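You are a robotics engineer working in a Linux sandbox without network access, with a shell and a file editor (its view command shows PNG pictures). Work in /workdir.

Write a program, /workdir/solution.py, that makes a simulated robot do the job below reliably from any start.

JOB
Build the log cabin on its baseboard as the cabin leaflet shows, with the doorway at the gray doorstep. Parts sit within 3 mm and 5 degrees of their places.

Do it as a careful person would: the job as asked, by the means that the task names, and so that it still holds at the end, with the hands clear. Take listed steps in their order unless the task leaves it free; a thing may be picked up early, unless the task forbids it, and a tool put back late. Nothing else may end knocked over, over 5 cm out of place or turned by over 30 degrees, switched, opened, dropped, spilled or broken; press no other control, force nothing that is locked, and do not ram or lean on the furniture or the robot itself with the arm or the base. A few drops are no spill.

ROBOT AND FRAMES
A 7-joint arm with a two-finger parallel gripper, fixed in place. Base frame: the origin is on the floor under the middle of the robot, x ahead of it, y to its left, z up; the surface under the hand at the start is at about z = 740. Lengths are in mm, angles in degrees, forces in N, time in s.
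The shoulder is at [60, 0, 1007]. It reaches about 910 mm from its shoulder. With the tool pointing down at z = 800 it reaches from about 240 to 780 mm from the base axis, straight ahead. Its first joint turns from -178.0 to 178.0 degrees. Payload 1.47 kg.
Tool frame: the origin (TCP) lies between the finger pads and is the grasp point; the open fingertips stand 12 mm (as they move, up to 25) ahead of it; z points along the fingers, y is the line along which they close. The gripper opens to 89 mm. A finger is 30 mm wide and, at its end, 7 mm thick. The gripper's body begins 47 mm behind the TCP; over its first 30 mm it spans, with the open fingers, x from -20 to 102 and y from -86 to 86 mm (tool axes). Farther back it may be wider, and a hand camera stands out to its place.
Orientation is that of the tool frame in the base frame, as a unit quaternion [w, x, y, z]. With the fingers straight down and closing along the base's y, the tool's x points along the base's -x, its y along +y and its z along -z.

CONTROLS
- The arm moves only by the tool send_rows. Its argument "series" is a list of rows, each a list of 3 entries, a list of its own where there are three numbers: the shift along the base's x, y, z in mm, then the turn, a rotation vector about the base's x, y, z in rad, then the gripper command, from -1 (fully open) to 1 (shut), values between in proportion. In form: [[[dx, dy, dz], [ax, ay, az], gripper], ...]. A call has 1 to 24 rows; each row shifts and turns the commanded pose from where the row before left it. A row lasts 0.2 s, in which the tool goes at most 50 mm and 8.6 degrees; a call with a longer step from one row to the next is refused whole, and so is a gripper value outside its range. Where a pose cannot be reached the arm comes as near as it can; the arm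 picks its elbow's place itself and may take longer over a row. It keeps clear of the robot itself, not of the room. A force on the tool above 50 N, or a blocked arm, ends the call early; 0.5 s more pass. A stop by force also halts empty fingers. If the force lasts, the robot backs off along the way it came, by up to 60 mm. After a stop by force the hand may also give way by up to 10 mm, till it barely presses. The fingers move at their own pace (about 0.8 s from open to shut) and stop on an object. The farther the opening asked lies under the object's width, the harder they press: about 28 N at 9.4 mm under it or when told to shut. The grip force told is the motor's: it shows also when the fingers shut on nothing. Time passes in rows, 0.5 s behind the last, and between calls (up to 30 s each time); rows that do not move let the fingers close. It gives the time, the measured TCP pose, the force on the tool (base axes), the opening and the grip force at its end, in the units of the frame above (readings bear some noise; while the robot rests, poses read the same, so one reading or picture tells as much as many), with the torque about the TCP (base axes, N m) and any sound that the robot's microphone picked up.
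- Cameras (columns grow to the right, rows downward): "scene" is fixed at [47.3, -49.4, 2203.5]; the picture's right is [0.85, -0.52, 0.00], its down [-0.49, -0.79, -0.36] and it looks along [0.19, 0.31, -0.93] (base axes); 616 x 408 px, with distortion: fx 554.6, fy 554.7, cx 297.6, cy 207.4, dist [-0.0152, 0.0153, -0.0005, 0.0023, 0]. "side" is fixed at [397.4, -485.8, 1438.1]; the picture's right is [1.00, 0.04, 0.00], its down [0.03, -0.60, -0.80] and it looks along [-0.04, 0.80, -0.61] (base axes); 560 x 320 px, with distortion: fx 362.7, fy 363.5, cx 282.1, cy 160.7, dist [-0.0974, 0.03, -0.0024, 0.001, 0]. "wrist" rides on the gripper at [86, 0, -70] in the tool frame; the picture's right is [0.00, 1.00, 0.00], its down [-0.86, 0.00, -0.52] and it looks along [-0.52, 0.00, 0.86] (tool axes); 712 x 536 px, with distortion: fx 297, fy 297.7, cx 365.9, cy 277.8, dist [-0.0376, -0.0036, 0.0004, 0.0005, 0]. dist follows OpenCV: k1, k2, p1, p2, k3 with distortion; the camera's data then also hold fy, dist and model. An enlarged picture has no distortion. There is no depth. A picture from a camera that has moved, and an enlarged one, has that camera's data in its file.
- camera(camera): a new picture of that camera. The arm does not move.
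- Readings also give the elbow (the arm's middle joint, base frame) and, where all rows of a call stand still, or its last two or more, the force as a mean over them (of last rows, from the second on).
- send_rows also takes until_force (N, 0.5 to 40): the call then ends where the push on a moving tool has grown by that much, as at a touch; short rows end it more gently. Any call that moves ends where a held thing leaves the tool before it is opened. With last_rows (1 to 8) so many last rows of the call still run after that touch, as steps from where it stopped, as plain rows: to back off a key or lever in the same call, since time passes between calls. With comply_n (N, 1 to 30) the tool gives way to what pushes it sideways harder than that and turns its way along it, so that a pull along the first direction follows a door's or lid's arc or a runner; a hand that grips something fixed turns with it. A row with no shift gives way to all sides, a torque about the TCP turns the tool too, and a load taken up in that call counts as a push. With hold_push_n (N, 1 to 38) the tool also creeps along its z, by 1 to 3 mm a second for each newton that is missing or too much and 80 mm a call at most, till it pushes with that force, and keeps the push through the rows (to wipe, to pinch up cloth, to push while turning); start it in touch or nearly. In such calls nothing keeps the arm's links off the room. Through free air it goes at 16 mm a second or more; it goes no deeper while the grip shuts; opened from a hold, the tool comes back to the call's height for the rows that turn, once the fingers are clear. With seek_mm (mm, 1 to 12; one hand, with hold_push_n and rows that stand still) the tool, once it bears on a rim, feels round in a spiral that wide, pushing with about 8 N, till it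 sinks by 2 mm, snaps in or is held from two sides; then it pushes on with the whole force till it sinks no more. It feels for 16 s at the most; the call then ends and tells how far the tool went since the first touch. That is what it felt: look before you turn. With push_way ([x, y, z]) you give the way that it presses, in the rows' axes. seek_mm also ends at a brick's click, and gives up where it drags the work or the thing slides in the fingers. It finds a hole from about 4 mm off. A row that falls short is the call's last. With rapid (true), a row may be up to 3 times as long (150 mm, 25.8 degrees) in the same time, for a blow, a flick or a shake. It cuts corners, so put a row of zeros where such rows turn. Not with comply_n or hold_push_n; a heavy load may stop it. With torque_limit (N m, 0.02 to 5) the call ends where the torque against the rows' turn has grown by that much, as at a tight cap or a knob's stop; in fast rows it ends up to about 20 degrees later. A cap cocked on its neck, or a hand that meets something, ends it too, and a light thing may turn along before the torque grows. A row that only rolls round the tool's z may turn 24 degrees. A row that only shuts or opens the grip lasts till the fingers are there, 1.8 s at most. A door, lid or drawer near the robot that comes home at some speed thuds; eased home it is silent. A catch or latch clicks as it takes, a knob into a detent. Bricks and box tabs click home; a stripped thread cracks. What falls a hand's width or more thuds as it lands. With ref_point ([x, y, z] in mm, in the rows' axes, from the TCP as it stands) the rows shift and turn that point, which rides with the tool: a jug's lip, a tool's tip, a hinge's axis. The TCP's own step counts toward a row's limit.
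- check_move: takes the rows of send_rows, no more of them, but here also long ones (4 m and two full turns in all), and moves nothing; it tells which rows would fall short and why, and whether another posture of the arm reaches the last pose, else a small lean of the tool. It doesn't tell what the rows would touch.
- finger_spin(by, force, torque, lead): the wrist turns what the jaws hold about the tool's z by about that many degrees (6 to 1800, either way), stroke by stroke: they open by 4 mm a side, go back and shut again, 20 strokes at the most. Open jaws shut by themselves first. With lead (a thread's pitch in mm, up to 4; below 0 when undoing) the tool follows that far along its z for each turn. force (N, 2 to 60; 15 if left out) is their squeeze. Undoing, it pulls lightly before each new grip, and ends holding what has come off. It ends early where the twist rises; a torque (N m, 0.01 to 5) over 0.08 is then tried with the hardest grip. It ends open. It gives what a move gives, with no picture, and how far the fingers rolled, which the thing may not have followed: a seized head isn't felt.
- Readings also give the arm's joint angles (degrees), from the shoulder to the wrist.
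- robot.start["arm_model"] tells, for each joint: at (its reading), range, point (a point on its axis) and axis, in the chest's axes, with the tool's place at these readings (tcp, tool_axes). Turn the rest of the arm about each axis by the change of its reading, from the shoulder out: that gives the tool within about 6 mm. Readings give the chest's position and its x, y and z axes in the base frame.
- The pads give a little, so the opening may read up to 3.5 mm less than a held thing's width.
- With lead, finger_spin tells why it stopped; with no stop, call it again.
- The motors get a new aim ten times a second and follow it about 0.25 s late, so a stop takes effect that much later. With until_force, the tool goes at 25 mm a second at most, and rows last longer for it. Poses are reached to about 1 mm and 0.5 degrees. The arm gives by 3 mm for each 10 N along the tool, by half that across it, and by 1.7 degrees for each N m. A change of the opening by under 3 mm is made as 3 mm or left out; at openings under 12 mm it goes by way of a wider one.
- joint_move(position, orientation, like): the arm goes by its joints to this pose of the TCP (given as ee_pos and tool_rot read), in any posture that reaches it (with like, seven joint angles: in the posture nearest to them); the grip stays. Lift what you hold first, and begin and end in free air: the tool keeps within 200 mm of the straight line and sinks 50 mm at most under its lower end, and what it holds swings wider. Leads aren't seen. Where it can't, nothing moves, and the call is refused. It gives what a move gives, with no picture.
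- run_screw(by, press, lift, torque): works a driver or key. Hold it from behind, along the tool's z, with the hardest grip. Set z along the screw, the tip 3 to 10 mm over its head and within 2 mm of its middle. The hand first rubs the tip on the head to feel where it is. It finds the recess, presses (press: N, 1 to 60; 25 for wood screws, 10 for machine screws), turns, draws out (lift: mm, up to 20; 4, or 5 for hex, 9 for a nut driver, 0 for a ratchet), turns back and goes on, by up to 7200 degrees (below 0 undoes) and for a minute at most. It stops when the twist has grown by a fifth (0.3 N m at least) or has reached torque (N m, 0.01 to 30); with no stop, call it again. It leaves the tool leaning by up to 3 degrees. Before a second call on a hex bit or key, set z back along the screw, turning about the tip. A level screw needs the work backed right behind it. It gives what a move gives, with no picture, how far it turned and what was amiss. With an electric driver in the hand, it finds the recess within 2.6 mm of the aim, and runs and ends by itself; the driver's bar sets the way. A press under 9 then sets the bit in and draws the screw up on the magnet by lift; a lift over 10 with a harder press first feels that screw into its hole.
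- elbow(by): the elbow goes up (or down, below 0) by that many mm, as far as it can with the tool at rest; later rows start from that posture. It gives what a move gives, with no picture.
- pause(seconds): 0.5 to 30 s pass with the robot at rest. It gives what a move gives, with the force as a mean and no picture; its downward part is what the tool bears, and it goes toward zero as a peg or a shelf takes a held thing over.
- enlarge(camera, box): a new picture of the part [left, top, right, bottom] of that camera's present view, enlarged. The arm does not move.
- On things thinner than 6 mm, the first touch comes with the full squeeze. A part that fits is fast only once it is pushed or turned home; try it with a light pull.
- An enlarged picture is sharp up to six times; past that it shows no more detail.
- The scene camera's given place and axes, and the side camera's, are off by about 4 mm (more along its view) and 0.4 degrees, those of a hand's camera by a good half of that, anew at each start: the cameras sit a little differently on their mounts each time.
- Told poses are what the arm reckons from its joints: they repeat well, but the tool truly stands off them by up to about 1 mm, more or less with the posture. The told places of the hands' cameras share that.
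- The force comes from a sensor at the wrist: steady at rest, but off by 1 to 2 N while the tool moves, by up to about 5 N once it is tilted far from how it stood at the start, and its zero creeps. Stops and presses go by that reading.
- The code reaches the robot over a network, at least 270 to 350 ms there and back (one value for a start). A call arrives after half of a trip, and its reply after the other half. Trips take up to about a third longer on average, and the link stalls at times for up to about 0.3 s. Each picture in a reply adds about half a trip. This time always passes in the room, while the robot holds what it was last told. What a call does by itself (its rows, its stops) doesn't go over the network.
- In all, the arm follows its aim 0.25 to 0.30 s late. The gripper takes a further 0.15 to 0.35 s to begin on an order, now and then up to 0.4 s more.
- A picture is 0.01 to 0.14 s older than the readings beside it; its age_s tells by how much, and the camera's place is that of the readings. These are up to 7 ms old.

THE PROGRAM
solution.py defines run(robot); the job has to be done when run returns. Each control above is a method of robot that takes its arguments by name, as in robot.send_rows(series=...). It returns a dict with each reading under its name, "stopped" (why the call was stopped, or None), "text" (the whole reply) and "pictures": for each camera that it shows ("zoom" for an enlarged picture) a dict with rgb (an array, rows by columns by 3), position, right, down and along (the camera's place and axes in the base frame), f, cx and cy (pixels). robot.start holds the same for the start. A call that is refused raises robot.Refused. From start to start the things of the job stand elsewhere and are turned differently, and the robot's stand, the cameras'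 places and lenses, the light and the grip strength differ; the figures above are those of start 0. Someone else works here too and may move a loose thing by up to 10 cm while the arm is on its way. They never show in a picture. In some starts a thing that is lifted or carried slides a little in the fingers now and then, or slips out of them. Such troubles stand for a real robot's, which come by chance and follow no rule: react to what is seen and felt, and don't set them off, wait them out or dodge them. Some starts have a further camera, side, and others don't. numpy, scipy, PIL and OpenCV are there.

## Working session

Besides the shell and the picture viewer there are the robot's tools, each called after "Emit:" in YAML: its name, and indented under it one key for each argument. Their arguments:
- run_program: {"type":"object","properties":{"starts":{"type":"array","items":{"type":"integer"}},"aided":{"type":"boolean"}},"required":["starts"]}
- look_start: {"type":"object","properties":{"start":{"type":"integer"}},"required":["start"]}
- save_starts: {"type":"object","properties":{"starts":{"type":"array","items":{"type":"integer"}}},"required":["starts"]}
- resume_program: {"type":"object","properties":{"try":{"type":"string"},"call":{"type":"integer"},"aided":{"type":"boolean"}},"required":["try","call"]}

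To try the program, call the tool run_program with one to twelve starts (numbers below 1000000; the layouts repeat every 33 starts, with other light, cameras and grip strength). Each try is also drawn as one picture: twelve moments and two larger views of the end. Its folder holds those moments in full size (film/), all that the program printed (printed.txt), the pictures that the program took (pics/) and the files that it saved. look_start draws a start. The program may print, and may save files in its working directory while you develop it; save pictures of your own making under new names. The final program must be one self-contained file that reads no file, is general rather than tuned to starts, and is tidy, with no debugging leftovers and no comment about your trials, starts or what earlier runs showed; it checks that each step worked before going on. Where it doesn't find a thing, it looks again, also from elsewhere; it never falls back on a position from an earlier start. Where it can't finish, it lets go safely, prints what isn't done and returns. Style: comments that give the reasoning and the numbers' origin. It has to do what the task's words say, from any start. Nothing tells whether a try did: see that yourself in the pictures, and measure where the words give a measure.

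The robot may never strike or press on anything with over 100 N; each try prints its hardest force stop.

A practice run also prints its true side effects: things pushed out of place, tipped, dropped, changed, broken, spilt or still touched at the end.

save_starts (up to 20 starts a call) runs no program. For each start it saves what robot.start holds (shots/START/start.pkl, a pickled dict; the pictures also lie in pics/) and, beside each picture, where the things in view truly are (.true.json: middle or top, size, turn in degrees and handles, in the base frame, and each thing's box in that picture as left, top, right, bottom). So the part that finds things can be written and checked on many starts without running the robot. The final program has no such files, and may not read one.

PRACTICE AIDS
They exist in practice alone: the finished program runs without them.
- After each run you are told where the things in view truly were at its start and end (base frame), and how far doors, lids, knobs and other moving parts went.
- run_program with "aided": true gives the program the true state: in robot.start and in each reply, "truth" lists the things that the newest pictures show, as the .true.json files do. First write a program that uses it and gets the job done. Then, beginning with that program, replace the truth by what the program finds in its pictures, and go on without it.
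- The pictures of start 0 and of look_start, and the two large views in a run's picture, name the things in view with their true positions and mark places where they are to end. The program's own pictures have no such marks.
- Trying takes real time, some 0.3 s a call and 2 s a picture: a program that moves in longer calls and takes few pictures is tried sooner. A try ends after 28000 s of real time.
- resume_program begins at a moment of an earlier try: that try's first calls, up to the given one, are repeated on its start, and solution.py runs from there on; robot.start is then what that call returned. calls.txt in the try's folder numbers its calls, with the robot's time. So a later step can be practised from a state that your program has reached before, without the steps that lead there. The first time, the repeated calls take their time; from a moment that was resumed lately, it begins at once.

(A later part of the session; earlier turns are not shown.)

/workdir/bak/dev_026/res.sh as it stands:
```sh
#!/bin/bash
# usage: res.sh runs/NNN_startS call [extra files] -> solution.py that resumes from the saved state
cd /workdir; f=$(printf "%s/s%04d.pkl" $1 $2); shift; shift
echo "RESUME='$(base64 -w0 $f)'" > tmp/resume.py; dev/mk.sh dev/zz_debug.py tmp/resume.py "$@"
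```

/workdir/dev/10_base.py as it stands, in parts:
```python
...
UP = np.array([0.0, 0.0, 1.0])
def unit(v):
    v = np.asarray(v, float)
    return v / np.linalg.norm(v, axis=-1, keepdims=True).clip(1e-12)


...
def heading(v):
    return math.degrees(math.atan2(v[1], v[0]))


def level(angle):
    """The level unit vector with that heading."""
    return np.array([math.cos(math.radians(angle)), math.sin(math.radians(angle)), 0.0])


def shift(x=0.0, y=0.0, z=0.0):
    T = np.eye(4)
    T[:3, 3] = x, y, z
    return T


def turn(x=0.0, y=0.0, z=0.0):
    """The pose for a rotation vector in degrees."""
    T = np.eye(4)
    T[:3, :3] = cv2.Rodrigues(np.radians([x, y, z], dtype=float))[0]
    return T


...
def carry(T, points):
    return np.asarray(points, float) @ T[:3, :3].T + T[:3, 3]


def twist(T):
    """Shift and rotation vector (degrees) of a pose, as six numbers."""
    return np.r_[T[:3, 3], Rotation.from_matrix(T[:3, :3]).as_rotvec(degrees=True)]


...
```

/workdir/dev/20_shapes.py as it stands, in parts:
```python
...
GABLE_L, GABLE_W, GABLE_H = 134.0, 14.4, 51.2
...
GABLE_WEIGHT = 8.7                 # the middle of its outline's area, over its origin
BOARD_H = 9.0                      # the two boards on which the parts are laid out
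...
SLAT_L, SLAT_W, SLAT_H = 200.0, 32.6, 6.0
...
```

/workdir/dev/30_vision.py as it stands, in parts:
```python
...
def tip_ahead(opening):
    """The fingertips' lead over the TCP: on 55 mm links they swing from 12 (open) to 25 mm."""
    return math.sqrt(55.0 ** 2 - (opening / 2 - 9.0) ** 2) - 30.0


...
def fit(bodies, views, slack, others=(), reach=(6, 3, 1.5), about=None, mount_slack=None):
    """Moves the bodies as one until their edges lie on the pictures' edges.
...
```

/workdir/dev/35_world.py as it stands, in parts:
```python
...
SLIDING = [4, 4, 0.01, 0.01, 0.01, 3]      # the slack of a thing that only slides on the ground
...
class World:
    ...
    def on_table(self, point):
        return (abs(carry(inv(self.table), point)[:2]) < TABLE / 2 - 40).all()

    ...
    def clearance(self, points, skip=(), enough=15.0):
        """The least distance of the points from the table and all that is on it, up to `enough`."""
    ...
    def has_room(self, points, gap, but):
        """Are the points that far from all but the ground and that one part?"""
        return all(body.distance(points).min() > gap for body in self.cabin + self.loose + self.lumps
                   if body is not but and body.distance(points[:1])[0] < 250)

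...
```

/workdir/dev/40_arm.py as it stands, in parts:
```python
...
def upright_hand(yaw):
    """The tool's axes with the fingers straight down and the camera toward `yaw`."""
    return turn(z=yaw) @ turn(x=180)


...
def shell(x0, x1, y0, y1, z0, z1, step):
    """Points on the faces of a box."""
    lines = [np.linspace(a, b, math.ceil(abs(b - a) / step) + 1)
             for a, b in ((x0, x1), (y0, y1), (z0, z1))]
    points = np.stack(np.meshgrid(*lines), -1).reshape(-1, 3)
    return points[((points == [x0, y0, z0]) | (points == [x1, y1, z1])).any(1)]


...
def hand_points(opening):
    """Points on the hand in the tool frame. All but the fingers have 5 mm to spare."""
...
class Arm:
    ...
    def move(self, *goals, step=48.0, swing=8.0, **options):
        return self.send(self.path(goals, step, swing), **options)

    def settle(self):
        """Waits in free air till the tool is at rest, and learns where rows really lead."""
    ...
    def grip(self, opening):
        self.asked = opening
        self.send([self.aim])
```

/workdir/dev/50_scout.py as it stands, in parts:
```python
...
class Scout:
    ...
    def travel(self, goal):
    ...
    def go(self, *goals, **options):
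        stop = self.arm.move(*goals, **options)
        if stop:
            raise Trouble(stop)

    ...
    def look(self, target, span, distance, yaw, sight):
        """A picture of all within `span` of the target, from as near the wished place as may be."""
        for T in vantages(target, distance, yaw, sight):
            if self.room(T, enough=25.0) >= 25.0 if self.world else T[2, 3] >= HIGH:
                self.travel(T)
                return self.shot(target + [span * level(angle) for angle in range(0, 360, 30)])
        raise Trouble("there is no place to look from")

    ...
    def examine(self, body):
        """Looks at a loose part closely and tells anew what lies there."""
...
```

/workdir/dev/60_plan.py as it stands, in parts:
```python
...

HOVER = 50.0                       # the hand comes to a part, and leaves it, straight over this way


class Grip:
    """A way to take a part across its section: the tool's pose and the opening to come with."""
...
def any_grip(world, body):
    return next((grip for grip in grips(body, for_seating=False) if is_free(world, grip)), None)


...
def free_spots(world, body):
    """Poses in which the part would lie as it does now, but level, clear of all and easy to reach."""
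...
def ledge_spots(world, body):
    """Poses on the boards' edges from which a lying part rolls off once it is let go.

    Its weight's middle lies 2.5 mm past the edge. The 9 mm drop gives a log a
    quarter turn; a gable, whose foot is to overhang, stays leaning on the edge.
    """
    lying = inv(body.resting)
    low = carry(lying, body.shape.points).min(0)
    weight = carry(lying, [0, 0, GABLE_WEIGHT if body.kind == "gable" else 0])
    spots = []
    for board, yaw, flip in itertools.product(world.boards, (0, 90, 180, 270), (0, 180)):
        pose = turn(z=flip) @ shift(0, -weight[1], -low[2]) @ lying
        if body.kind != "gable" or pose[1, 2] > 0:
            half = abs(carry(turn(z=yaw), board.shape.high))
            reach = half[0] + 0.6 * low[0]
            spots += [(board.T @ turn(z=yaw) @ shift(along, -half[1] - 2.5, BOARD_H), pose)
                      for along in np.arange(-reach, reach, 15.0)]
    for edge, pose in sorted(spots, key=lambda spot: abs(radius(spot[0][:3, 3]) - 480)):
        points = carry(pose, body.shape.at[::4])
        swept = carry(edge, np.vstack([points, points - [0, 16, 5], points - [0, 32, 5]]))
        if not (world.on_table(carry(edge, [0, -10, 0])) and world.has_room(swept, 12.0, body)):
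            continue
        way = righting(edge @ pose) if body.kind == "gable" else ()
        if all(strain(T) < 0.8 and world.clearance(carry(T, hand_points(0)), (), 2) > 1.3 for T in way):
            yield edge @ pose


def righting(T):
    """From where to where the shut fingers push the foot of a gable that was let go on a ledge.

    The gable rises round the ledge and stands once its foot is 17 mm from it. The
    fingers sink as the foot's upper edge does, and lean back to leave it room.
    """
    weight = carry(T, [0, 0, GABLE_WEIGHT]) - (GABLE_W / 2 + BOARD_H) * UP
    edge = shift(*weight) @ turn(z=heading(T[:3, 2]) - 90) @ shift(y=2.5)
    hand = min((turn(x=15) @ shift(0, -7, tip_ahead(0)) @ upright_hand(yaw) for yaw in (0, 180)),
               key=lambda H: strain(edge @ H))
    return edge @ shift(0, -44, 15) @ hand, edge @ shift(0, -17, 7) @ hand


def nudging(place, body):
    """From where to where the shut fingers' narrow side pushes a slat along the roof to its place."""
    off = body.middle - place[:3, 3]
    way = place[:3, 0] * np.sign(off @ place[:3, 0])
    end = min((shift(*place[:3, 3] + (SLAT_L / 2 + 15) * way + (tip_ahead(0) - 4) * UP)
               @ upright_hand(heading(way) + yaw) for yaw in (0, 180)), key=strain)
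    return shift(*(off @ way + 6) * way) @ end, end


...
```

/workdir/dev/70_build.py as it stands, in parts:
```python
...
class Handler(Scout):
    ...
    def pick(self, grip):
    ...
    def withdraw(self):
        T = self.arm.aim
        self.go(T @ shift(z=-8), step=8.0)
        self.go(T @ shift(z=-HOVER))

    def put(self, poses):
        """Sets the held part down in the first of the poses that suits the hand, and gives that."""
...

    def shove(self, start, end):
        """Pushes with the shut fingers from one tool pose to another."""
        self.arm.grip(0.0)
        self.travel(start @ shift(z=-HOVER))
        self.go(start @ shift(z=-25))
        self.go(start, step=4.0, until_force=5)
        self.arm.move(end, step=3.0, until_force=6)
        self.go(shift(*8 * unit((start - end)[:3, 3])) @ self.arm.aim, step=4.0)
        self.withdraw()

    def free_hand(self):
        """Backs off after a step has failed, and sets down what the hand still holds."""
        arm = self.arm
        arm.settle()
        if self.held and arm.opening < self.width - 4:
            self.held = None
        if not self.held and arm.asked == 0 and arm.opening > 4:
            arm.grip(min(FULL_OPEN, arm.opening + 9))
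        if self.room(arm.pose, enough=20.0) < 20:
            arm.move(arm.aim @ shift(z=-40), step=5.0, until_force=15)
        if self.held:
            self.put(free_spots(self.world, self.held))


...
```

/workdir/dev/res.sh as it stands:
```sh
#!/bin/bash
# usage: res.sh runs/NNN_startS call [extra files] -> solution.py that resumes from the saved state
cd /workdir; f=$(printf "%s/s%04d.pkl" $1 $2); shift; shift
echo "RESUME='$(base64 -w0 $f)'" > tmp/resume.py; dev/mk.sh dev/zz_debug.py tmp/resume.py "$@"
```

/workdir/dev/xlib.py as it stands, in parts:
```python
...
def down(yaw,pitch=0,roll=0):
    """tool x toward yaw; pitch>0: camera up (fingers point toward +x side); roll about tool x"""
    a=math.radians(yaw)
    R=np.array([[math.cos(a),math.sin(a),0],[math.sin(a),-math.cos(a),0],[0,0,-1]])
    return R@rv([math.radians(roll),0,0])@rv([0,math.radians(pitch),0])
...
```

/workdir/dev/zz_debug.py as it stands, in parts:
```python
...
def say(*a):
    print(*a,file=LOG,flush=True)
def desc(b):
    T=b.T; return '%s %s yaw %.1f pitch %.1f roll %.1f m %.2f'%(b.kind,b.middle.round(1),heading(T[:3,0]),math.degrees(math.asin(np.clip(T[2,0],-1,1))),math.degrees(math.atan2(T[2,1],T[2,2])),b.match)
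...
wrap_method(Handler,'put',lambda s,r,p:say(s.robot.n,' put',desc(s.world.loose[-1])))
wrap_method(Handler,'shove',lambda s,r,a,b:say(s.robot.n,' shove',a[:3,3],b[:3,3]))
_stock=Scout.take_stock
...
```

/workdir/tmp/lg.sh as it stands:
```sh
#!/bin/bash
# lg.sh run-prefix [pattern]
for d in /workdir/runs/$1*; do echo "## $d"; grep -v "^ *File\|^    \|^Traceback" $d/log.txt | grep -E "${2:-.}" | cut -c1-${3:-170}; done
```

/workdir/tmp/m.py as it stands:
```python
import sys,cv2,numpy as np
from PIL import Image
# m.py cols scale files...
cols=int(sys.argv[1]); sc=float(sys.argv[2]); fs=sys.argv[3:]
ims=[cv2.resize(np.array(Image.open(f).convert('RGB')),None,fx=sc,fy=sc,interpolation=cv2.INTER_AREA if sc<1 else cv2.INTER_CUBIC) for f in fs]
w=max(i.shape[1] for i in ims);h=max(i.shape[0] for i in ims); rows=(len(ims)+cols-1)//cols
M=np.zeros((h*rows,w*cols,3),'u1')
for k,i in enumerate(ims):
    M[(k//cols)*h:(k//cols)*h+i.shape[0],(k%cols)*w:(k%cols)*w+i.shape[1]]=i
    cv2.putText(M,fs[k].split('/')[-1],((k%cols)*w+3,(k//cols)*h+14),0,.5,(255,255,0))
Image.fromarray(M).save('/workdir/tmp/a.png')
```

```bash
cd /workdir && tmp/lg.sh 027_start25 "." 190 | grep -n "gable" | head -n 45; grep -n "" runs/027_start25/calls.txt | sed -n 725,760p; ls runs/027_start25/s0*.pkl | tr '\n' ' '
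```

```text
2:68 map base [408.  431.2 756.1] yaw -46.1 pitch 0.0 roll 0.0 m 0.75 mount [1.47, 1.5, -4.07, -0.17, 0.12, -0.18] tz 740.6 boards 2 lumps 2 {'long': 4, 'end': 6, 'slat': 4, 'door': 4, 'gable'
71:448  stock done: missing {} surplus {} ['gable [811.5 223.1 762.7] yaw 130.4 pitch -0.5 roll 54.4 m 0.74']
100:590 fetch left gable of course 7
101:598  examine gable [811.6 223.1 761.9] yaw 130.4 pitch -0.1 roll 53.5 m 0.73
102:607  pick gable [811.5 222.9 761.9] yaw 130.4 pitch -0.1 roll 53.5 m 0.38 hold [-68.    1.3  28.3] lean 37 open 34.0 -> 23.2
103:614  put gable [178.7 419.1 756.8] yaw -133.6 pitch 0.2 roll 90.1 m 0.38
105:622 fetch left gable of course 7
106:629  examine gable [667.6 303.5 775.2] yaw 122.7 pitch 0.0 roll 0.0 m 0.65
107:638  pick gable [668.  303.1 775.2] yaw 122.6 pitch 0.0 roll 0.0 m 0.72 hold [-0.  -0.  28.2] lean 0 open 26.4 -> 14.4
109:TROUBLE at the left gable of course 7: the gable has slid in the fingers
110:649  put gable [146.8 487.6 783.2] yaw 45.3 pitch 0.0 roll -0.0 m 0.56
111:649 fetch left gable of course 7
112:658  examine gable [141.9 483.4 775.1] yaw 45.1 pitch -0.0 roll -0.0 m 0.74
113:670  pick gable [142.  483.7 775.1] yaw 44.6 pitch -0.0 roll -0.0 m 0.66 hold [ 0.  -0.  28.2] lean 0 open 26.4 -> 14.4
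115:TROUBLE at the left gable of course 7: the gable has slid in the fingers
116:682  put gable [148.3 488.5 780.7] yaw 45.1 pitch 0.2 roll -0.1 m 0.53
117:682 fetch left gable of course 7
118:691  examine gable [152.1 492.7 775.1] yaw 44.9 pitch -0.0 roll -0.0 m 0.77
119:702  pick gable [152.4 493.3 775.1] yaw 44.6 pitch -0.0 roll -0.0 m 0.66 hold [ 0.  -0.  28.2] lean 0 open 26.4 -> 14.4
122:716 == left gable of course 7 off 0.44 [ 0.2  1.3 -0.4  0.   0.1 -0.3] m 0.60 t 1256
123:716 fetch right gable of course 7
124:723  examine gable [180.7 419.5 758.2] yaw 46.4 pitch 0.0 roll -64.3 m 0.74
125:733  pick gable [181.6 419.8 758.2] yaw 46.2 pitch 0.0 roll -64.3 m 0.71 hold [ 0.  15.9 21.2] lean 26 open 63.2 -> 51.9
126:740  put gable [176.  420.4 756.4] yaw 46.4 pitch 0.1 roll -89.9 m 0.71
128:748 fetch right gable of course 7
129:758  examine gable [178.7 417.7 758.3] yaw 46.4 pitch 0.1 roll -64.4 m 0.74
130:767  pick gable [179.4 417.9 758.3] yaw 46.1 pitch 0.1 roll -64.4 m 0.72 hold [ 0.  15.9 21.2] lean 26 open 63.2 -> 51.9
131:774  put gable [176.  420.  757.4] yaw 46.4 pitch -0.2 roll -89.8 m 0.72
133:782 fetch right gable of course 7
134:790  examine gable [177.1 418.1 758.2] yaw 46.2 pitch 0.2 roll -64.8 m 0.75
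135:799  pick gable [177.9 418.6 758.2] yaw 45.9 pitch 0.2 roll -64.8 m 0.71 hold [ 0.  15.9 21.2] lean 25 open 63.2 -> 51.9
136:806  put gable [175.  420.6 756.6] yaw 46.2 pitch 0.2 roll -89.8 m 0.71
138:814 fetch right gable of course 7
139:820  examine gable [176.3 419.6 758.4] yaw 46.0 pitch 0.0 roll -63.9 m 0.74
140:829  pick gable [176.7 419.9 758.4] yaw 45.8 pitch 0.0 roll -63.9 m 0.71 hold [ 0.  15.9 21.2] lean 26 open 63.2 -> 51.9
141:836  put gable [174.2 420.8 756.2] yaw 45.9 pitch -0.1 roll -90.2 m 0.71
143:844 fetch right gable of course 7
144:853  examine gable [174.8 420.7 758.9] yaw 45.9 pitch 0.0 roll -63.0 m 0.74
145:862  pick gable [175.6 421.1 758.9] yaw 45.6 pitch 0.0 roll -63.0 m 0.70 hold [ 0.  15.9 21.2] lean 27 open 63.2 -> 51.9
146:869  put gable [173.1 422.4 756.6] yaw 45.4 pitch -0.1 roll -89.6 m 0.70
148:877 fetch right gable of course 7
149:884  examine gable [173.2 421.4 758.6] yaw 45.6 pitch 0.2 roll -62.9 m 0.73
150:893  pick gable [174.  422.  758.6] yaw 45.4 pitch 0.2 roll -62.9 m 0.70 hold [ 0.  15.9 21.2] lean 27 open 63.2 -> 51.9
151:900  put gable [170.9 423.9 756.7] yaw 45.6 pitch 0.1 roll -90.1 m 0.70
153:908 fetch right gable of course 7
725:725 1272.6 s send_rows
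726:726 1274.0 s pause
727:727 1275.4 s pause
728:728 1275.8 s enlarge
729:729 1277.5 s send_rows
730:730 1280.1 s send_rows
731:731 1282.3 s send_rows
732:732 1284.0 s send_rows
733:733 1285.7 s send_rows
734:734 1287.7 s send_rows
735:735 1290.0 s send_rows
736:736 1292.6 s send_rows
737:737 1293.8 s send_rows
738:738 1295.2 s pause
739:739 1296.6 s send_rows
740:740 1298.1 s send_rows
741:741 1300.0 s send_rows
742:742 1301.7 s send_rows
743:743 1303.0 s send_rows
744:744 1305.4 s send_rows
745:745 1308.4 s send_rows
746:746 1310.1 s send_rows
747:747 1311.5 s send_rows
748:748 1313.0 s send_rows
749:749 1314.9 s send_rows
750:750 1316.3 s pause
751:751 1317.7 s pause
752:752 1318.0 s enlarge
753:753 1321.3 s send_rows
754:754 1322.4 s elbow
755:755 1323.5 s elbow
756:756 1324.7 s elbow
757:757 1326.1 s pause
758:758 1326.5 s enlarge
759:759 1328.8 s send_rows
760:760 1331.3 s send_rows
runs/027_start25/s0068.pkl runs/027_start25/s0100.pkl runs/027_start25/s0133.pkl runs/027_start25/s0170.pkl runs/027_start25/s0205.pkl runs/027_start25/s0234.pkl runs/027_start25/s0264.pkl runs/027_start25/s0294.pkl runs/027_start25/s0327.pkl runs/027_start25/s0359.pkl runs/027_start25/s0390.pkl runs/027_start25/s0401.pkl runs/027_start25/s0448.pkl runs/027_start25/s0478.pkl runs/027_start25/s0507.pkl runs/027_start25/s0555.pkl runs/027_start25/s0590.pkl runs/027_start25/s0622.pkl runs/027_start25/s0649.pkl runs/027_start25/s0682.pkl runs/027_start25/s0716.pkl runs/027_start25/s0748.pkl runs/027_start25/s0782.pkl runs/027_start25/s0814.pkl runs/027_start25/s0844.pkl runs/027_start25/s0877.pkl runs/027_start25/s0908.pkl runs/027_start25/s0942.pkl runs/027_start25/s0975.pkl 
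```

```bash
cd /workdir && tmp/lg.sh 027_start28 "gable" 190; cat tmp/x5.py
```

```text
## /workdir/runs/027_start28
153  stock done: missing {} surplus {} ['gable [668.1 299.1 764.2] yaw -45.6 pitch 0.2 roll -49.1 m 0.70']
641 fetch left gable of course 7
647  examine gable [667.5 299.9 763.3] yaw -45.4 pitch 0.0 roll -49.0 m 0.73
656 fetch left gable of course 7
663  examine gable [677.8 288.6 762.7] yaw 135.4 pitch 0.0 roll 50.1 m 0.73
672  pick gable [676.8 289.5 762.7] yaw 135.9 pitch 0.0 roll 50.1 m 0.56 hold [-68.    1.4  24.3] lean 20 open 42.0 -> 23.8
679  put gable [524.9  77.  759.9] yaw -135.0 pitch -0.3 roll 89.9 m 0.56
687 fetch left gable of course 7
694  examine gable [509.1 330.9 775.9] yaw 135.4 pitch -0.0 roll -0.0 m 0.65
703  pick gable [508.9 331.  775.9] yaw 135.6 pitch -0.0 roll -0.0 m 0.72 hold [-0.  -0.  28.2] lean 0 open 26.4 -> 14.4
724 == left gable of course 7 off 0.56 [ 1.4  0.2 -0.9  0.1 -0.  -0.3] m 0.62 t 1275
724 fetch right gable of course 7
730  examine gable [537.2  67.1 766.9] yaw 43.9 pitch -0.0 roll 0.0 m 0.62
739  pick gable [537.6  67.4 766.9] yaw 43.9 pitch -0.0 roll -0.0 m 0.72 hold [ 0.  -0.  28.2] lean 0 open 26.4 -> 14.4
754 == right gable of course 7 off 0.46 [ 0.6  0.4 -1.2  0.  -0.  -0.2] m 0.61 t 1326
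def snap(b,name,box=(220,250,510,470)):
    b.arm.settle(); p=b.robot.enlarge(camera='wrist',box=list(box))['pictures']['zoom']
    cv2.imwrite(name+'.jpg',(255*(np.asarray(p['rgb'])/255)**.5).astype('u1')[...,::-1]); say(name,b.arm.readings['contact_force'],b.arm.opening)
def TEST(b):
    w=b.world; arm=b.arm
    body=b.examine(next(x for x in w.loose if x.kind=='gable' and not x.upright))
    b.pick(any_grip(w,body)); snap(b,'t0')
    b.put(ledge_spots(w,body)); snap(b,'t1')
    inw=unit(body.T[:3,2]*[1,1,0]); say('pose',desc(body))
    edge=carry(body.T,[0,0,GABLE_WEIGHT])+2.5*inw; edge[2]=w.table[2,3]
    F=shift(*edge)@turn(z=heading(inw)-90)
    def tool(d,h,lean=15): return min((F@shift(0,-d,h)@turn(x=lean)@shift(0,-7,tip_ahead(0))@upright_hand(y) for y in (0,180)),key=strain)
    arm.grip(0); b.travel(tool(50,50)); b.go(tool(50,13)); snap(b,'t2')
    for k,(d,h) in enumerate(((32,13),(26,11),(22,9),(19,7),(16.5,5),(13,5))):
        say(arm.move(tool(d,h),step=2,until_force=4)); snap(b,'t%d'%(k+3))
    b.go(tool(40,10),step=4); b.go(tool(45,70))
    b.examine(body)
```

```bash
cd /workdir && tmp/lg.sh 027_start25 "." 190 | sed -n 100,123p; tmp/lg.sh 027_start11 "." 190 | grep -B3 -A8 "slid"; tmp/lg.sh 027_start9 "." 190 | grep -B12 -A8 "go in"
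```

```text
590 fetch left gable of course 7
598  examine gable [811.6 223.1 761.9] yaw 130.4 pitch -0.1 roll 53.5 m 0.73
607  pick gable [811.5 222.9 761.9] yaw 130.4 pitch -0.1 roll 53.5 m 0.38 hold [-68.    1.3  28.3] lean 37 open 34.0 -> 23.2
614  put gable [178.7 419.1 756.8] yaw -133.6 pitch 0.2 roll 90.1 m 0.38
622  shove [222.3 376.5 777.3] [202.8 395.1 769.3]
622 fetch left gable of course 7
629  examine gable [667.6 303.5 775.2] yaw 122.7 pitch 0.0 roll 0.0 m 0.65
638  pick gable [668.  303.1 775.2] yaw 122.6 pitch 0.0 roll 0.0 m 0.72 hold [-0.  -0.  28.2] lean 0 open 26.4 -> 14.4
641  line_up dhold [-4.92, -0.42, 0.65, -0.02, 7.65, -0.14] m 0.56 dbase [-0.23, -0.31, -0.01] m 0.57
TROUBLE at the left gable of course 7: the gable has slid in the fingers
649  put gable [146.8 487.6 783.2] yaw 45.3 pitch 0.0 roll -0.0 m 0.56
649 fetch left gable of course 7
658  examine gable [141.9 483.4 775.1] yaw 45.1 pitch -0.0 roll -0.0 m 0.74
670  pick gable [142.  483.7 775.1] yaw 44.6 pitch -0.0 roll -0.0 m 0.66 hold [ 0.  -0.  28.2] lean 0 open 26.4 -> 14.4
674  line_up dhold [-4.62, -0.39, 0.09, -0.02, 5.13, -0.14] m 0.53 dbase [-0.01, -0.02, 0.01] m 0.58
TROUBLE at the left gable of course 7: the gable has slid in the fingers
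682  put gable [148.3 488.5 780.7] yaw 45.1 pitch 0.2 roll -0.1 m 0.53
682 fetch left gable of course 7
691  examine gable [152.1 492.7 775.1] yaw 44.9 pitch -0.0 roll -0.0 m 0.77
702  pick gable [152.4 493.3 775.1] yaw 44.6 pitch -0.0 roll -0.0 m 0.66 hold [ 0.  -0.  28.2] lean 0 open 26.4 -> 14.4
705  line_up dhold [-0.27, -0.46, -0.16, -0.03, 0.23, -0.03] m 0.54 dbase [0.0, -0.1, -0.04] m 0.56
   h 0.4 True
716 == left gable of course 7 off 0.44 [ 0.2  1.3 -0.4  0.   0.1 -0.3] m 0.60 t 1256
716 fetch right gable of course 7
707  examine gable [ 490.5 -129.   774.9] yaw 89.8 pitch 0.0 roll -0.0 m 0.66
716  pick gable [ 490.3 -129.1  774.9] yaw 89.8 pitch 0.0 roll -0.0 m 0.74 hold [-0.  -0.  28.2] lean 0 open 26.4 -> 14.3
719  line_up dhold [-5.53, 0.21, 3.27, 0.01, -4.64, 0.01] m 0.56 dbase [-0.21, -0.12, -0.08] m 0.55
TROUBLE at the left gable of course 7: the gable has slid in the fingers
727  put gable [439.2 298.2 789.7] yaw 0.0 pitch 0.2 roll 0.2 m 0.56
727 fetch left gable of course 7
733  examine gable [432.5 297.9 774.9] yaw 0.4 pitch 0.0 roll -0.0 m 0.73
742  pick gable [432.7 298.  774.9] yaw 0.5 pitch 0.0 roll -0.0 m 0.65 hold [ 0.  -0.  28.2] lean 0 open 26.4 -> 14.3
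745  line_up dhold [-0.24, 0.16, -0.1, -0.0, -0.01, 0.03] m 0.60 dbase [-0.12, -0.15, -0.04] m 0.53
   h 1.7 True
757 == left gable of course 7 off 0.44 [ 0.3  1.3  0.1  0.1 -0.  -0. ] m 0.62 t 1284
757 fetch right gable of course 7
554 == front long log of course 6 off 0.47 [-1.3 -0.4  0.2 -0.2  0.1  0.1] m 0.75 t 1011
554 fetch left gable of course 7
561  examine gable [ 529.3 -139.6  775. ] yaw 92.9 pitch 0.0 roll -0.0 m 0.66
570  pick gable [ 529.9 -139.8  775. ] yaw 92.6 pitch 0.0 roll -0.0 m 0.72 hold [-0.  -0.  28.2] lean 0 open 26.4 -> 14.5
573  line_up dhold [0.27, -0.5, -0.76, -0.02, 0.35, -0.08] m 0.64 dbase [-0.12, -0.46, -0.02] m 0.58
   h 4.7 True
579  line_up dhold [0.03, -0.04, -0.32, -0.02, 0.03, 0.04] m 0.59 dbase [-0.0, -0.15, -0.04] m 0.60
   h 4.9 True
585  line_up dhold [0.01, -0.01, -0.17, -0.01, -0.17, 0.03] m 0.60 dbase [-0.03, -0.14, 0.03] m 0.57
   h 5.3 True
591  line_up dhold [0.03, -0.01, -0.11, -0.02, 0.05, 0.03] m 0.63 dbase [0.12, -0.07, 0.01] m 0.57
   h 5.7 True
TROUBLE at the left gable of course 7: the left gable of course 7 doesn't go in
605  put gable [447.1 287.4 775.6] yaw -0.3 pitch -0.2 roll 0.4 m 0.63
605 fetch left gable of course 7
614  examine gable [446.6 288.1 775. ] yaw -0.1 pitch 0.0 roll -0.0 m 0.73
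626  pick gable [444.1 288.6 775. ] yaw -0.3 pitch 0.0 roll -0.0 m 0.69 hold [ 0.  -0.  28.2] lean 0 open 26.4 -> 14.5
632  line_up dhold [2.07, -0.58, 0.13, -0.04, -0.04, 0.02] m 0.58 dbase [-0.04, -0.1, 0.01] m 0.59
   h 0.4 True
646 == left gable of course 7 off 0.14 [-0.3 -0.2 -0.2 -0.   0.1  0.2] m 0.65 t 1175
646 fetch right gable of course 7
```

```bash
cd /workdir && tmp/lg.sh 027_start9 "==|line_up|  h " 190 | sed -n 30,60p; python3 tmp/m.py 2 1 runs/027_start9/o0573.jpg runs/027_start9/o0632.jpg
```

```text
356  line_up dhold [0.47, -0.49, -0.66, -0.01, 0.4, -0.11] m 0.62 dbase [0.36, 0.05, -0.05] m 0.78
   h 0.7 True
368 == left doorway log of course 4 off 0.17 [-0.2 -0.2  0.4  0.1  0.5 -0.1] m 0.77 t 667
412  line_up dhold [0.14, -0.45, -0.7, -0.0, 0.31, -0.08] m 0.67 dbase [-0.62, 0.09, 0.11] m 0.75
   h 0.2 True
423 == right doorway log of course 4 off 0.26 [ 0.1 -0.5  0.5 -0.   0.3 -0.3] m 0.76 t 775
442  line_up dhold [0.53, -0.43, -0.72, -0.01, 0.58, -0.11] m 0.61 dbase [0.04, -0.33, -0.03] m 0.56
   h 0.3 True
454 == left end log of course 5 off 0.38 [-0.3  1.1 -0.  -0.1 -0.1  0.2] m 0.77 t 829
472  line_up dhold [-0.4, -0.4, -0.2, 0.0, 0.33, -0.08] m 0.62 dbase [-0.65, -0.28, -0.06] m 0.58
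   h 0.2 True
484 == right end log of course 5 off 0.25 [-0.5  0.3  0.4  0.1 -0.   0.1] m 0.77 t 883
508  line_up dhold [-0.75, -0.52, -0.5, -0.0, -0.15, -0.09] m 0.64 dbase [0.14, -0.28, -0.03] m 0.64
   h 0.9 True
519 == back long log of course 6 off 0.56 [-1.3 -1.   0.2  0.1  0.1 -0.3] m 0.80 t 946
540  line_up dhold [-0.44, -0.51, -0.35, -0.0, -0.27, -0.05] m 0.69 dbase [0.15, 0.25, 0.06] m 0.76
   h 1.0 True
554 == front long log of course 6 off 0.47 [-1.3 -0.4  0.2 -0.2  0.1  0.1] m 0.75 t 1011
573  line_up dhold [0.27, -0.5, -0.76, -0.02, 0.35, -0.08] m 0.64 dbase [-0.12, -0.46, -0.02] m 0.58
   h 4.7 True
579  line_up dhold [0.03, -0.04, -0.32, -0.02, 0.03, 0.04] m 0.59 dbase [-0.0, -0.15, -0.04] m 0.60
   h 4.9 True
585  line_up dhold [0.01, -0.01, -0.17, -0.01, -0.17, 0.03] m 0.60 dbase [-0.03, -0.14, 0.03] m 0.57
   h 5.3 True
591  line_up dhold [0.03, -0.01, -0.11, -0.02, 0.05, 0.03] m 0.63 dbase [0.12, -0.07, 0.01] m 0.57
   h 5.7 True
632  line_up dhold [2.07, -0.58, 0.13, -0.04, -0.04, 0.02] m 0.58 dbase [-0.04, -0.1, 0.01] m 0.59
   h 0.4 True
646 == left gable of course 7 off 0.14 [-0.3 -0.2 -0.2 -0.   0.1  0.2] m 0.65 t 1175
666  line_up dhold [1.76, -0.57, -0.29, -0.04, 0.56, -0.01] m 0.66 dbase [-0.37, -0.17, -0.02] m 0.51
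   h -0.4 True
```

View /workdir/tmp/a.png

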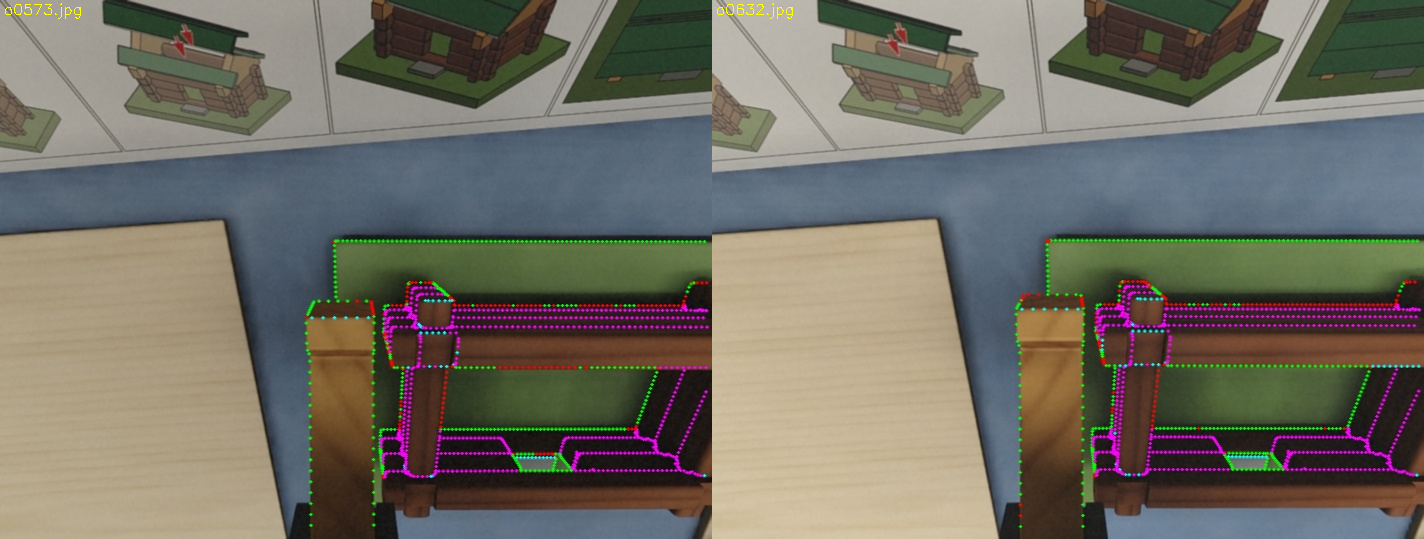

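```bash
cd /workdir && cp -r dev bak/dev_027 && python3 - <<'EOF'
import re
p='dev/60_plan.py'; s=open(p).read()
a=s.index('def righting(T):'); b=s.index('def nudging(')
s=s[:a]+'''def pushing(T):
    """The easier tool pose with the shut fingers' narrow side at T's origin, facing along its x."""
    return min((T @ shift(-FINGER_W / 2, 0, tip_ahead(0)) @ upright_hand(yaw) for yaw in (0, 180)),
               key=strain)


def righting(T):
    """The way on which the shut fingers stand up a gable that was let go on a ledge.

    As the gable rises round the ledge, its foot's upper edge goes from 25 mm before the ledge
    and 13 mm up, first inward and then steeply down. The fingers follow that edge, which would
    jam if it had to slide along them.
    """
    weight = carry(T, [0, 0, GABLE_WEIGHT]) - (GABLE_W / 2 + BOARD_H) * UP
    ledge = shift(*weight) @ turn(z=heading(T[:3, 2])) @ shift(x=OVERHANG)
    return [pushing(ledge @ shift(-gap, 0, height))
            for gap, height in ((40, 10), (19, 9.5), (16, 2.5), (13, 2.5))]


'''+s[b:]
s=s.replace('''HOVER = 50.0                       # the hand comes to a part, and leaves it, straight over this way
''','''HOVER = 50.0                       # the hand comes to a part, and leaves it, straight over this way
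FINGER_W = 30.0
OVERHANG = 2.5                     # how far past a ledge the middle of a part's weight is let go
''')
s=s.replace("-half[1] - 2.5, BOARD_H)","-half[1] - OVERHANG, BOARD_H)")
s=s.replace('''    Its weight's middle lies 2.5 mm past the edge. The 9 mm drop gives a log a
    quarter turn; a gable, whose foot is to overhang, stays leaning on the edge.
''','''    The 9 mm drop gives a log a quarter turn; a gable, whose foot is to overhang, stays leaning
    on the edge.
''')
open(p,'w').write(s)
p='dev/70_build.py'; s=open(p).read()
a=s.index('    def shove(self'); b=s.index('    def free_hand(')
s=s[:a]+'''    def shove(self, start, *way):
        """Pushes with the shut fingers from a tool pose through further ones."""
        self.arm.grip(0.0)
        self.travel(start @ shift(z=-HOVER))
        self.go(start @ shift(z=-25))
        self.go(start, step=4.0, until_force=5)
        self.arm.move(*way, step=2.5, until_force=6)
        self.go(shift(*10 * unit((start - way[-1])[:3, 3])) @ self.arm.aim, step=4.0)
        self.withdraw()

'''+s[b:]
open(p,'w').write(s)
p='dev/zz_debug.py'; s=open(p).read()
s=s.replace("lambda s,r,a,b:say(s.robot.n,' shove',a[:3,3],b[:3,3])","lambda s,r,a,*b:say(s.robot.n,' shove',a[:3,3],b[-1][:3,3])")
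open(p,'w').write(s)
EOF
cat > tmp/x7.py <<'EOF'
def snap(b,name,box=(220,230,510,450)):
    b.arm.settle(); p=b.robot.enlarge(camera='wrist',box=list(box))['pictures']['zoom']
    cv2.imwrite(name+'.jpg',(255*(np.asarray(p['rgb'])/255)**.5).astype('u1')[...,::-1]); say(name,b.arm.readings['contact_force'],b.arm.opening)
def TEST(b):
    w=b.world; arm=b.arm
    body=b.examine(next(x for x in w.loose if x.kind=='gable' and not x.upright))
    b.pick(any_grip(w,body))
    pose=b.put(ledge_spots(w,body))
    way=righting(pose)
    arm.grip(0); b.travel(way[0]@shift(z=-50)); b.go(way[0]); snap(b,'t0')
    for k,T in enumerate(way[1:]):
        say(arm.move(T,step=2.5,until_force=6)); snap(b,'t%d'%(k+1))
    b.go(way[0],step=4); b.withdraw()
    body=b.examine(body)
    say([desc(x) for x in w.boards])
    # finger width: push the board by a nominal 6 mm
    board=min(w.boards,key=lambda x:np.linalg.norm(x.middle-body.middle))
    def measure():
        vs=[b.look(board.middle,260,400,heading(w.table[:3,1]),unit(s*level(heading(w.table[:3,0]))-UP)) for s in (.15,-.15)]
        fit([board],vs,SLIDING,w.cabin+w.loose,(8,4,1.5)); say(desc(board)); return board.T
    T0=measure()
    for yaw in (0,90,180,270):
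        half=abs(carry(turn(z=yaw),board.shape.high))
        E=T0@turn(z=yaw)@shift(-half[0],0,2.5)
        way=[pushing(E@shift(x=d)) for d in (-8,6)]
        if max(map(strain,way))<.8 and w.clearance(carry(way[0],hand_points(0)),(),2)>1.3 and w.on_table(E[:3,3]): break
    b.shove(*way)
    T1=measure(); say(twist(inv(E)@T1@inv(T0)@E))
EOF
dev/res.sh runs/027_start25 716 tmp/x7.py
```

```text
(no output)
```

Emit:
resume_program:
  try: "027_start25"
  call: 716

```text
start 25: the program ran to its end; ended at 1355 s after 61 calls; force stops 0; side effects: none; picture: runs/028_start25/film.png
truly, at the start (base frame, mm): cabin baseboard middle [408.0, 432.0, 755.0], turned -46.0 degrees; end wall log middle [12.0, 555.0, 759.0], turned -44.0 degrees; end wall log middle [94.0, 446.0, 759.0], turned 175.0 degrees; doorway log middle [272.0, 559.0, 759.0], turned -47.0 degrees; doorway log middle [317.0, 610.0, 759.0], turned 46.0 degrees; long wall log middle [129.0, 630.0, 759.0], turned -44.0 degrees; end wall log middle [43.0, 587.0, 759.0], turned -44.0 degrees; end wall log middle [149.0, 487.0, 759.0], turned -44.0 degrees; doorway log middle [566.0, -25.0, 758.0], turned -119.0 degrees; doorway log middle [628.0, 50.0, 759.0], turned 28.0 degrees; long wall log middle [152.0, 674.0, 759.0], turned -43.0 degrees; end wall log middle [74.0, 620.0, 759.0], turned -44.0 degrees; end wall log middle [180.0, 519.0, 759.0], turned -44.0 degrees; long wall log middle [191.0, 695.0, 759.0], turned -44.0 degrees; long wall log middle [222.0, 728.0, 759.0], turned -44.0 degrees; cabin gable middle [668.0, 304.0, 775.0], turned 123.0 degrees
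truly, at the end (base frame, mm): cabin baseboard middle [408.0, 431.0, 755.0], turned -46.0 degrees; end wall log middle [466.0, 383.0, 790.0], turned -136.0 degrees; end wall log middle [361.0, 492.0, 771.0], turned 44.0 degrees; doorway log middle [347.0, 453.0, 800.0], turned -45.0 degrees; doorway log middle [427.0, 369.0, 800.0], turned 134.0 degrees; long wall log middle [441.0, 464.0, 780.0], turned 134.0 degrees; end wall log middle [361.0, 493.0, 810.0], turned -136.0 degrees; end wall log middle [467.0, 383.0, 771.0], turned -136.0 degrees; doorway log middle [347.0, 453.0, 780.0], turned -45.0 degrees; doorway log middle [426.0, 369.0, 780.0], turned 134.0 degrees; long wall log middle [441.0, 464.0, 800.0], turned 134.0 degrees; end wall log middle [466.0, 382.0, 810.0], turned -136.0 degrees; end wall log middle [361.0, 493.0, 790.0], turned -136.0 degrees; long wall log middle [441.0, 463.0, 819.0], turned 134.0 degrees; long wall log middle [387.0, 411.0, 819.0], turned 134.0 degrees; cabin gable middle [361.0, 493.0, 845.0], turned 44.0 degrees
7, in shove
    self.travel(start @ shift(z=-HOVER))
    ~~~~~~~~~~~^^^^^^^^^^^^^^^^^^^^^^^^^
  File "solution.py", line 1246, in travel
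    raise Trouble(stop)
<run_path>.Trouble: the arm fell short
```

```bash
cd /workdir && cat runs/028_start25/log.txt | cut -c1-220; python3 tmp/m.py 2 0.8 runs/028_start25/t[0-3].jpg
```

```text
723  examine gable [180.7 419.6 758.7] yaw 46.5 pitch 0.1 roll -64.3 m 0.74
732  pick gable [181.7 419.8 758.7] yaw 46.2 pitch 0.1 roll -64.3 m 0.72 hold [ 0.  15.9 21.2] lean 26 open 63.2 -> 51.9
739  put gable [176.8 420.2 757.3] yaw 46.5 pitch -0.0 roll -90.0 m 0.72
t0 [-0.8, -0.4, 0.8] 0.0
None
t1 [-0.9, -0.6, 0.8] 0.0
None
t2 [-0.9, -0.6, 0.8] 0.0
None
t3 [0.1, -2.2, 1.1] 0.0
765  examine gable [184.1 412.5 766.2] yaw 46.1 pitch 0.0 roll -0.0 m 0.56
['board [156.4 603.9 745. ] yaw -44.0 pitch 0.0 roll -0.0 m 0.65', 'board [592.2 189.7 745.1] yaw -47.7 pitch 0.0 roll 0.0 m 0.35']
board [156.7 603.4 745. ] yaw -43.9 pitch 0.0 roll -0.0 m 0.83
   short: from [ 138.8  521.5 1056.    43.4   13.7   -1.9] [63.8, -1.7, 17.1, 108.2, 1.0, 59.5, 37.3] 
   to [283.2 734.9 817.3 226.1  -0.   -0. ] strain 2.01 
   at [260.  698.6 856.5 196.3   2.3  -0.3] [70.5, 70.2, 14.8, 26.1, -13.8, 82.2, -119.3] [-1.0, -0.5, 0.9]
   short: from [260.  698.6 856.5 196.3   2.3  -0.3] [70.5, 70.2, 14.8, 26.1, -13.8, 82.2, -119.3] 
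   to [283.2 734.9 817.3 226.1  -0.   -0. ] strain 2.01 
   at [260.5 697.9 855.5 197.    2.1  -0.3] [70.0, 69.2, 15.2, 28.2, -14.1, 81.3, -119.9] [-1.3, -0.3, 1.0]
   short: from [260.5 697.9 855.5 197.    2.1  -0.3] [70.0, 69.2, 15.2, 28.2, -14.1, 81.3, -119.9] 
   to [283.2 734.9 817.3 226.1  -0.   -0. ] strain 2.01 
   at [261.  698.5 853.3 198.1   2.3  -0.2] [70.1, 69.9, 15.2, 27.3, -14.1, 81.5, -121.0] [-1.2, -0.5, 0.9]
Traceback (most recent call last):
  File "solution.py", line 2006, in run
    if TEST: TEST(b)
             ~~~~^^^
  File "solution.py", line 2040, in TEST
    b.shove(*way)
    ~~~~~~~^^^^^^
  File "solution.py", line 1929, in g
    r=f(self,*a,**k); after(self,r,*a,**k); return r
  File "solution.py", line 1687, in shove
    self.travel(start @ shift(z=-HOVER))
    ~~~~~~~~~~~^^^^^^^^^^^^^^^^^^^^^^^^^
  File "solution.py", line 1246, in travel
    raise Trouble(stop)
<run_path>.Trouble: the arm fell short

TROUBLE 7, in shove
    self.travel(start @ shift(z=-HOVER))
    ~~~~~~~~~~~^^^^^^^^^^^^^^^^^^^^^^^^^
  File "solution.py", line 1246, in travel
    raise Trouble(stop)
<run_path>.Trouble: the arm fell short
```

View /workdir/tmp/a.png

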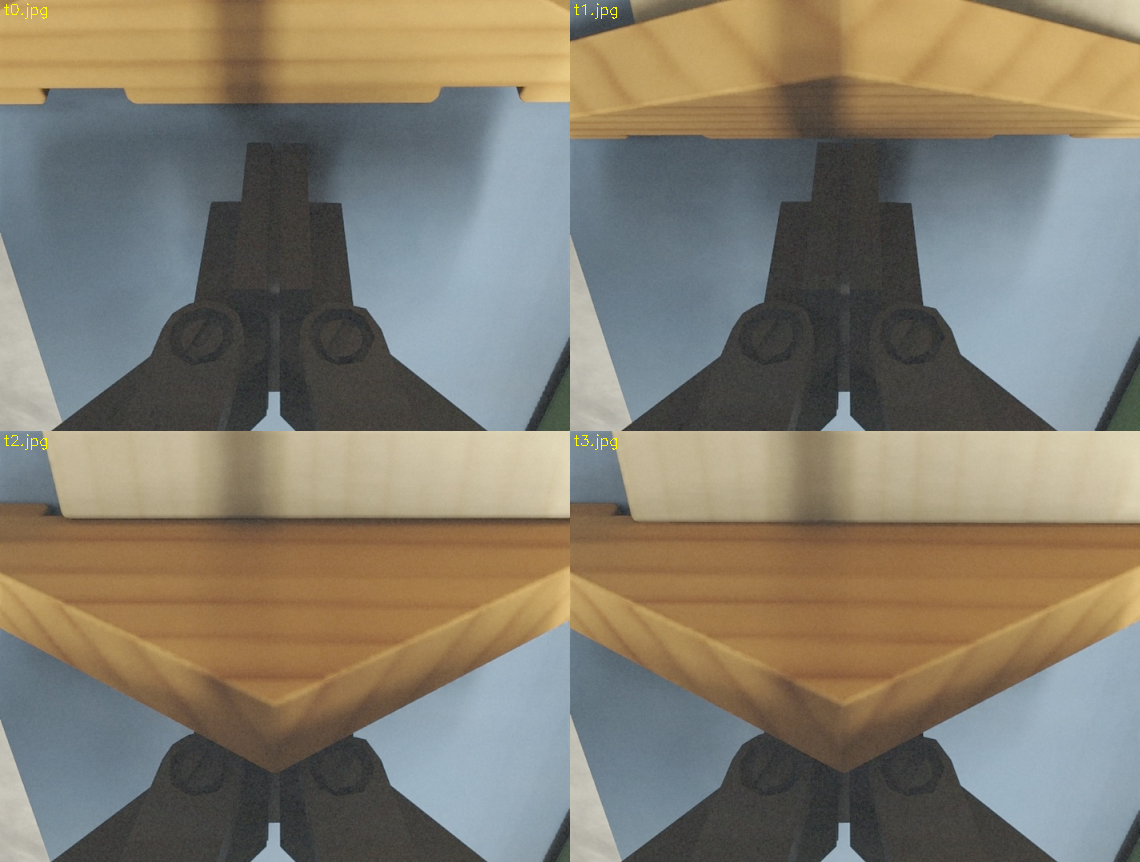

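```bash
cd /workdir && python3 - <<'EOF'
p='dev/60_plan.py'; s=open(p).read()
a=s.index('def pushing(T):'); b=s.index('def righting(')
s=s[:a]+'''def pushing(*frames):
    """Tool poses that have the shut fingers' narrow side at each frame, facing along its x."""
    ways = [[T @ shift(-FINGER_W / 2, 0, tip_ahead(0)) @ upright_hand(yaw) for T in frames]
            for yaw in (0, 180)]
    return min(ways, key=lambda way: max(map(strain, way)))


'''+s[b:]
s=s.replace('''    return [pushing(ledge @ shift(-gap, 0, height))
            for gap, height in ((40, 10), (19, 9.5), (16, 2.5), (13, 2.5))]
''','''    return pushing(*(ledge @ shift(-gap, 0, height)
                     for gap, height in ((40, 10), (19, 9.5), (16, 2.5), (13, 2.5))))
''')
open(p,'w').write(s)
EOF
cat > tmp/x7.py <<'EOF'
def TEST(b):
    w=b.world; arm=b.arm
    body=b.examine(next(x for x in w.loose if x.kind=='gable' and not x.upright))
    for dx,dz in ((-2,0),(2,0),(0,1.5),(0,-1.5),(-1.5,1.2),(1.5,1.2),(-1.5,-1.2)):
        if body.upright:   # knock it flat again
            b.pick(any_grip(w,body)); b.put(free_spots(w,body)); body=b.examine(body)
            for f in (90,-90):
                F=shift(*body.middle)@turn(z=heading(body.T[:3,0])+f)
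                way=pushing(F@shift(-15,0,15),F@shift(18,0,15))
                if w.has_room(carry(F,shell(-50,65,-70,70,-10,0,10)),3,body): break
            b.shove(*way); body.T=shift(*F[:3,0]*28)@body.T; 
            try: body=b.examine(body)
            except Trouble as t:
                say(t); body=next(x for x in w.loose if x.kind=='gable')
        b.pick(any_grip(w,body))
        pose=b.put(ledge_spots(w,body))
        d=shift(*dx*unit(pose[:3,2]*[1,1,0])+dz*UP)
        b.shove(*[d@T for T in righting(pose)])
        body=b.examine(body); say('RESULT',dx,dz,body.upright,[desc(x) for x in w.boards])
    for body in [x for x in w.loose if x.kind=='slat'][:4]:
        body=b.examine(body); T0=body.T
        for f in (0,180):
            E=shift(*body.middle)@turn(z=heading(body.T[:3,0])+f)@shift(-SLAT_L/2,0,-4)
            way=pushing(E@shift(x=-6),E@shift(x=5))
            if max(map(strain,way))<.8 and w.clearance(carry(way[0],hand_points(0)),(),2)>1.3:
                b.shove(*way); body=b.examine(body); say('SLAT moved',(body.T-T0)[:3,3]@E[:3,0]); break
EOF
dev/res.sh runs/027_start25 716 tmp/x7.py
```

```text
(no output)
```

Emit:
resume_program:
  try: "027_start25"
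  call: 716

```text
start 25: the program ran to its end; ended at 2457 s after 750 calls; force stops 0; side effects: none; picture: runs/029_start25/film.png
truly, at the start (base frame, mm): cabin baseboard middle [408.0, 432.0, 755.0], turned -46.0 degrees; end wall log middle [12.0, 555.0, 759.0], turned -44.0 degrees; end wall log middle [94.0, 446.0, 759.0], turned 175.0 degrees; doorway log middle [272.0, 559.0, 759.0], turned -47.0 degrees; doorway log middle [317.0, 610.0, 759.0], turned 46.0 degrees; long wall log middle [129.0, 630.0, 759.0], turned -44.0 degrees; end wall log middle [43.0, 587.0, 759.0], turned -44.0 degrees; end wall log middle [149.0, 487.0, 759.0], turned -44.0 degrees; doorway log middle [566.0, -25.0, 758.0], turned -119.0 degrees; doorway log middle [628.0, 50.0, 759.0], turned 28.0 degrees; long wall log middle [152.0, 674.0, 759.0], turned -43.0 degrees; end wall log middle [74.0, 620.0, 759.0], turned -44.0 degrees; end wall log middle [180.0, 519.0, 759.0], turned -44.0 degrees; long wall log middle [191.0, 695.0, 759.0], turned -44.0 degrees; long wall log middle [222.0, 728.0, 759.0], turned -44.0 degrees; cabin gable middle [668.0, 304.0, 775.0], turned 123.0 degrees
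truly, at the end (base frame, mm): cabin baseboard middle [408.0, 431.0, 755.0], turned -46.0 degrees; end wall log middle [466.0, 383.0, 790.0], turned -136.0 degrees; end wall log middle [361.0, 492.0, 771.0], turned 44.0 degrees; doorway log middle [347.0, 453.0, 800.0], turned -45.0 degrees; doorway log middle [427.0, 369.0, 800.0], turned 134.0 degrees; long wall log middle [441.0, 464.0, 780.0], turned 134.0 degrees; end wall log middle [361.0, 493.0, 810.0], turned -136.0 degrees; end wall log middle [467.0, 383.0, 771.0], turned -136.0 degrees; doorway log middle [347.0, 453.0, 780.0], turned -45.0 degrees; doorway log middle [426.0, 369.0, 780.0], turned 134.0 degrees; long wall log middle [441.0, 464.0, 800.0], turned 134.0 degrees; end wall log middle [466.0, 382.0, 810.0], turned -136.0 degrees; end wall log middle [361.0, 493.0, 790.0], turned -136.0 degrees; long wall log middle [441.0, 463.0, 819.0], turned 134.0 degrees; long wall log middle [387.0, 411.0, 819.0], turned 134.0 degrees; cabin gable middle [361.0, 493.0, 845.0], turned 44.0 degrees
```

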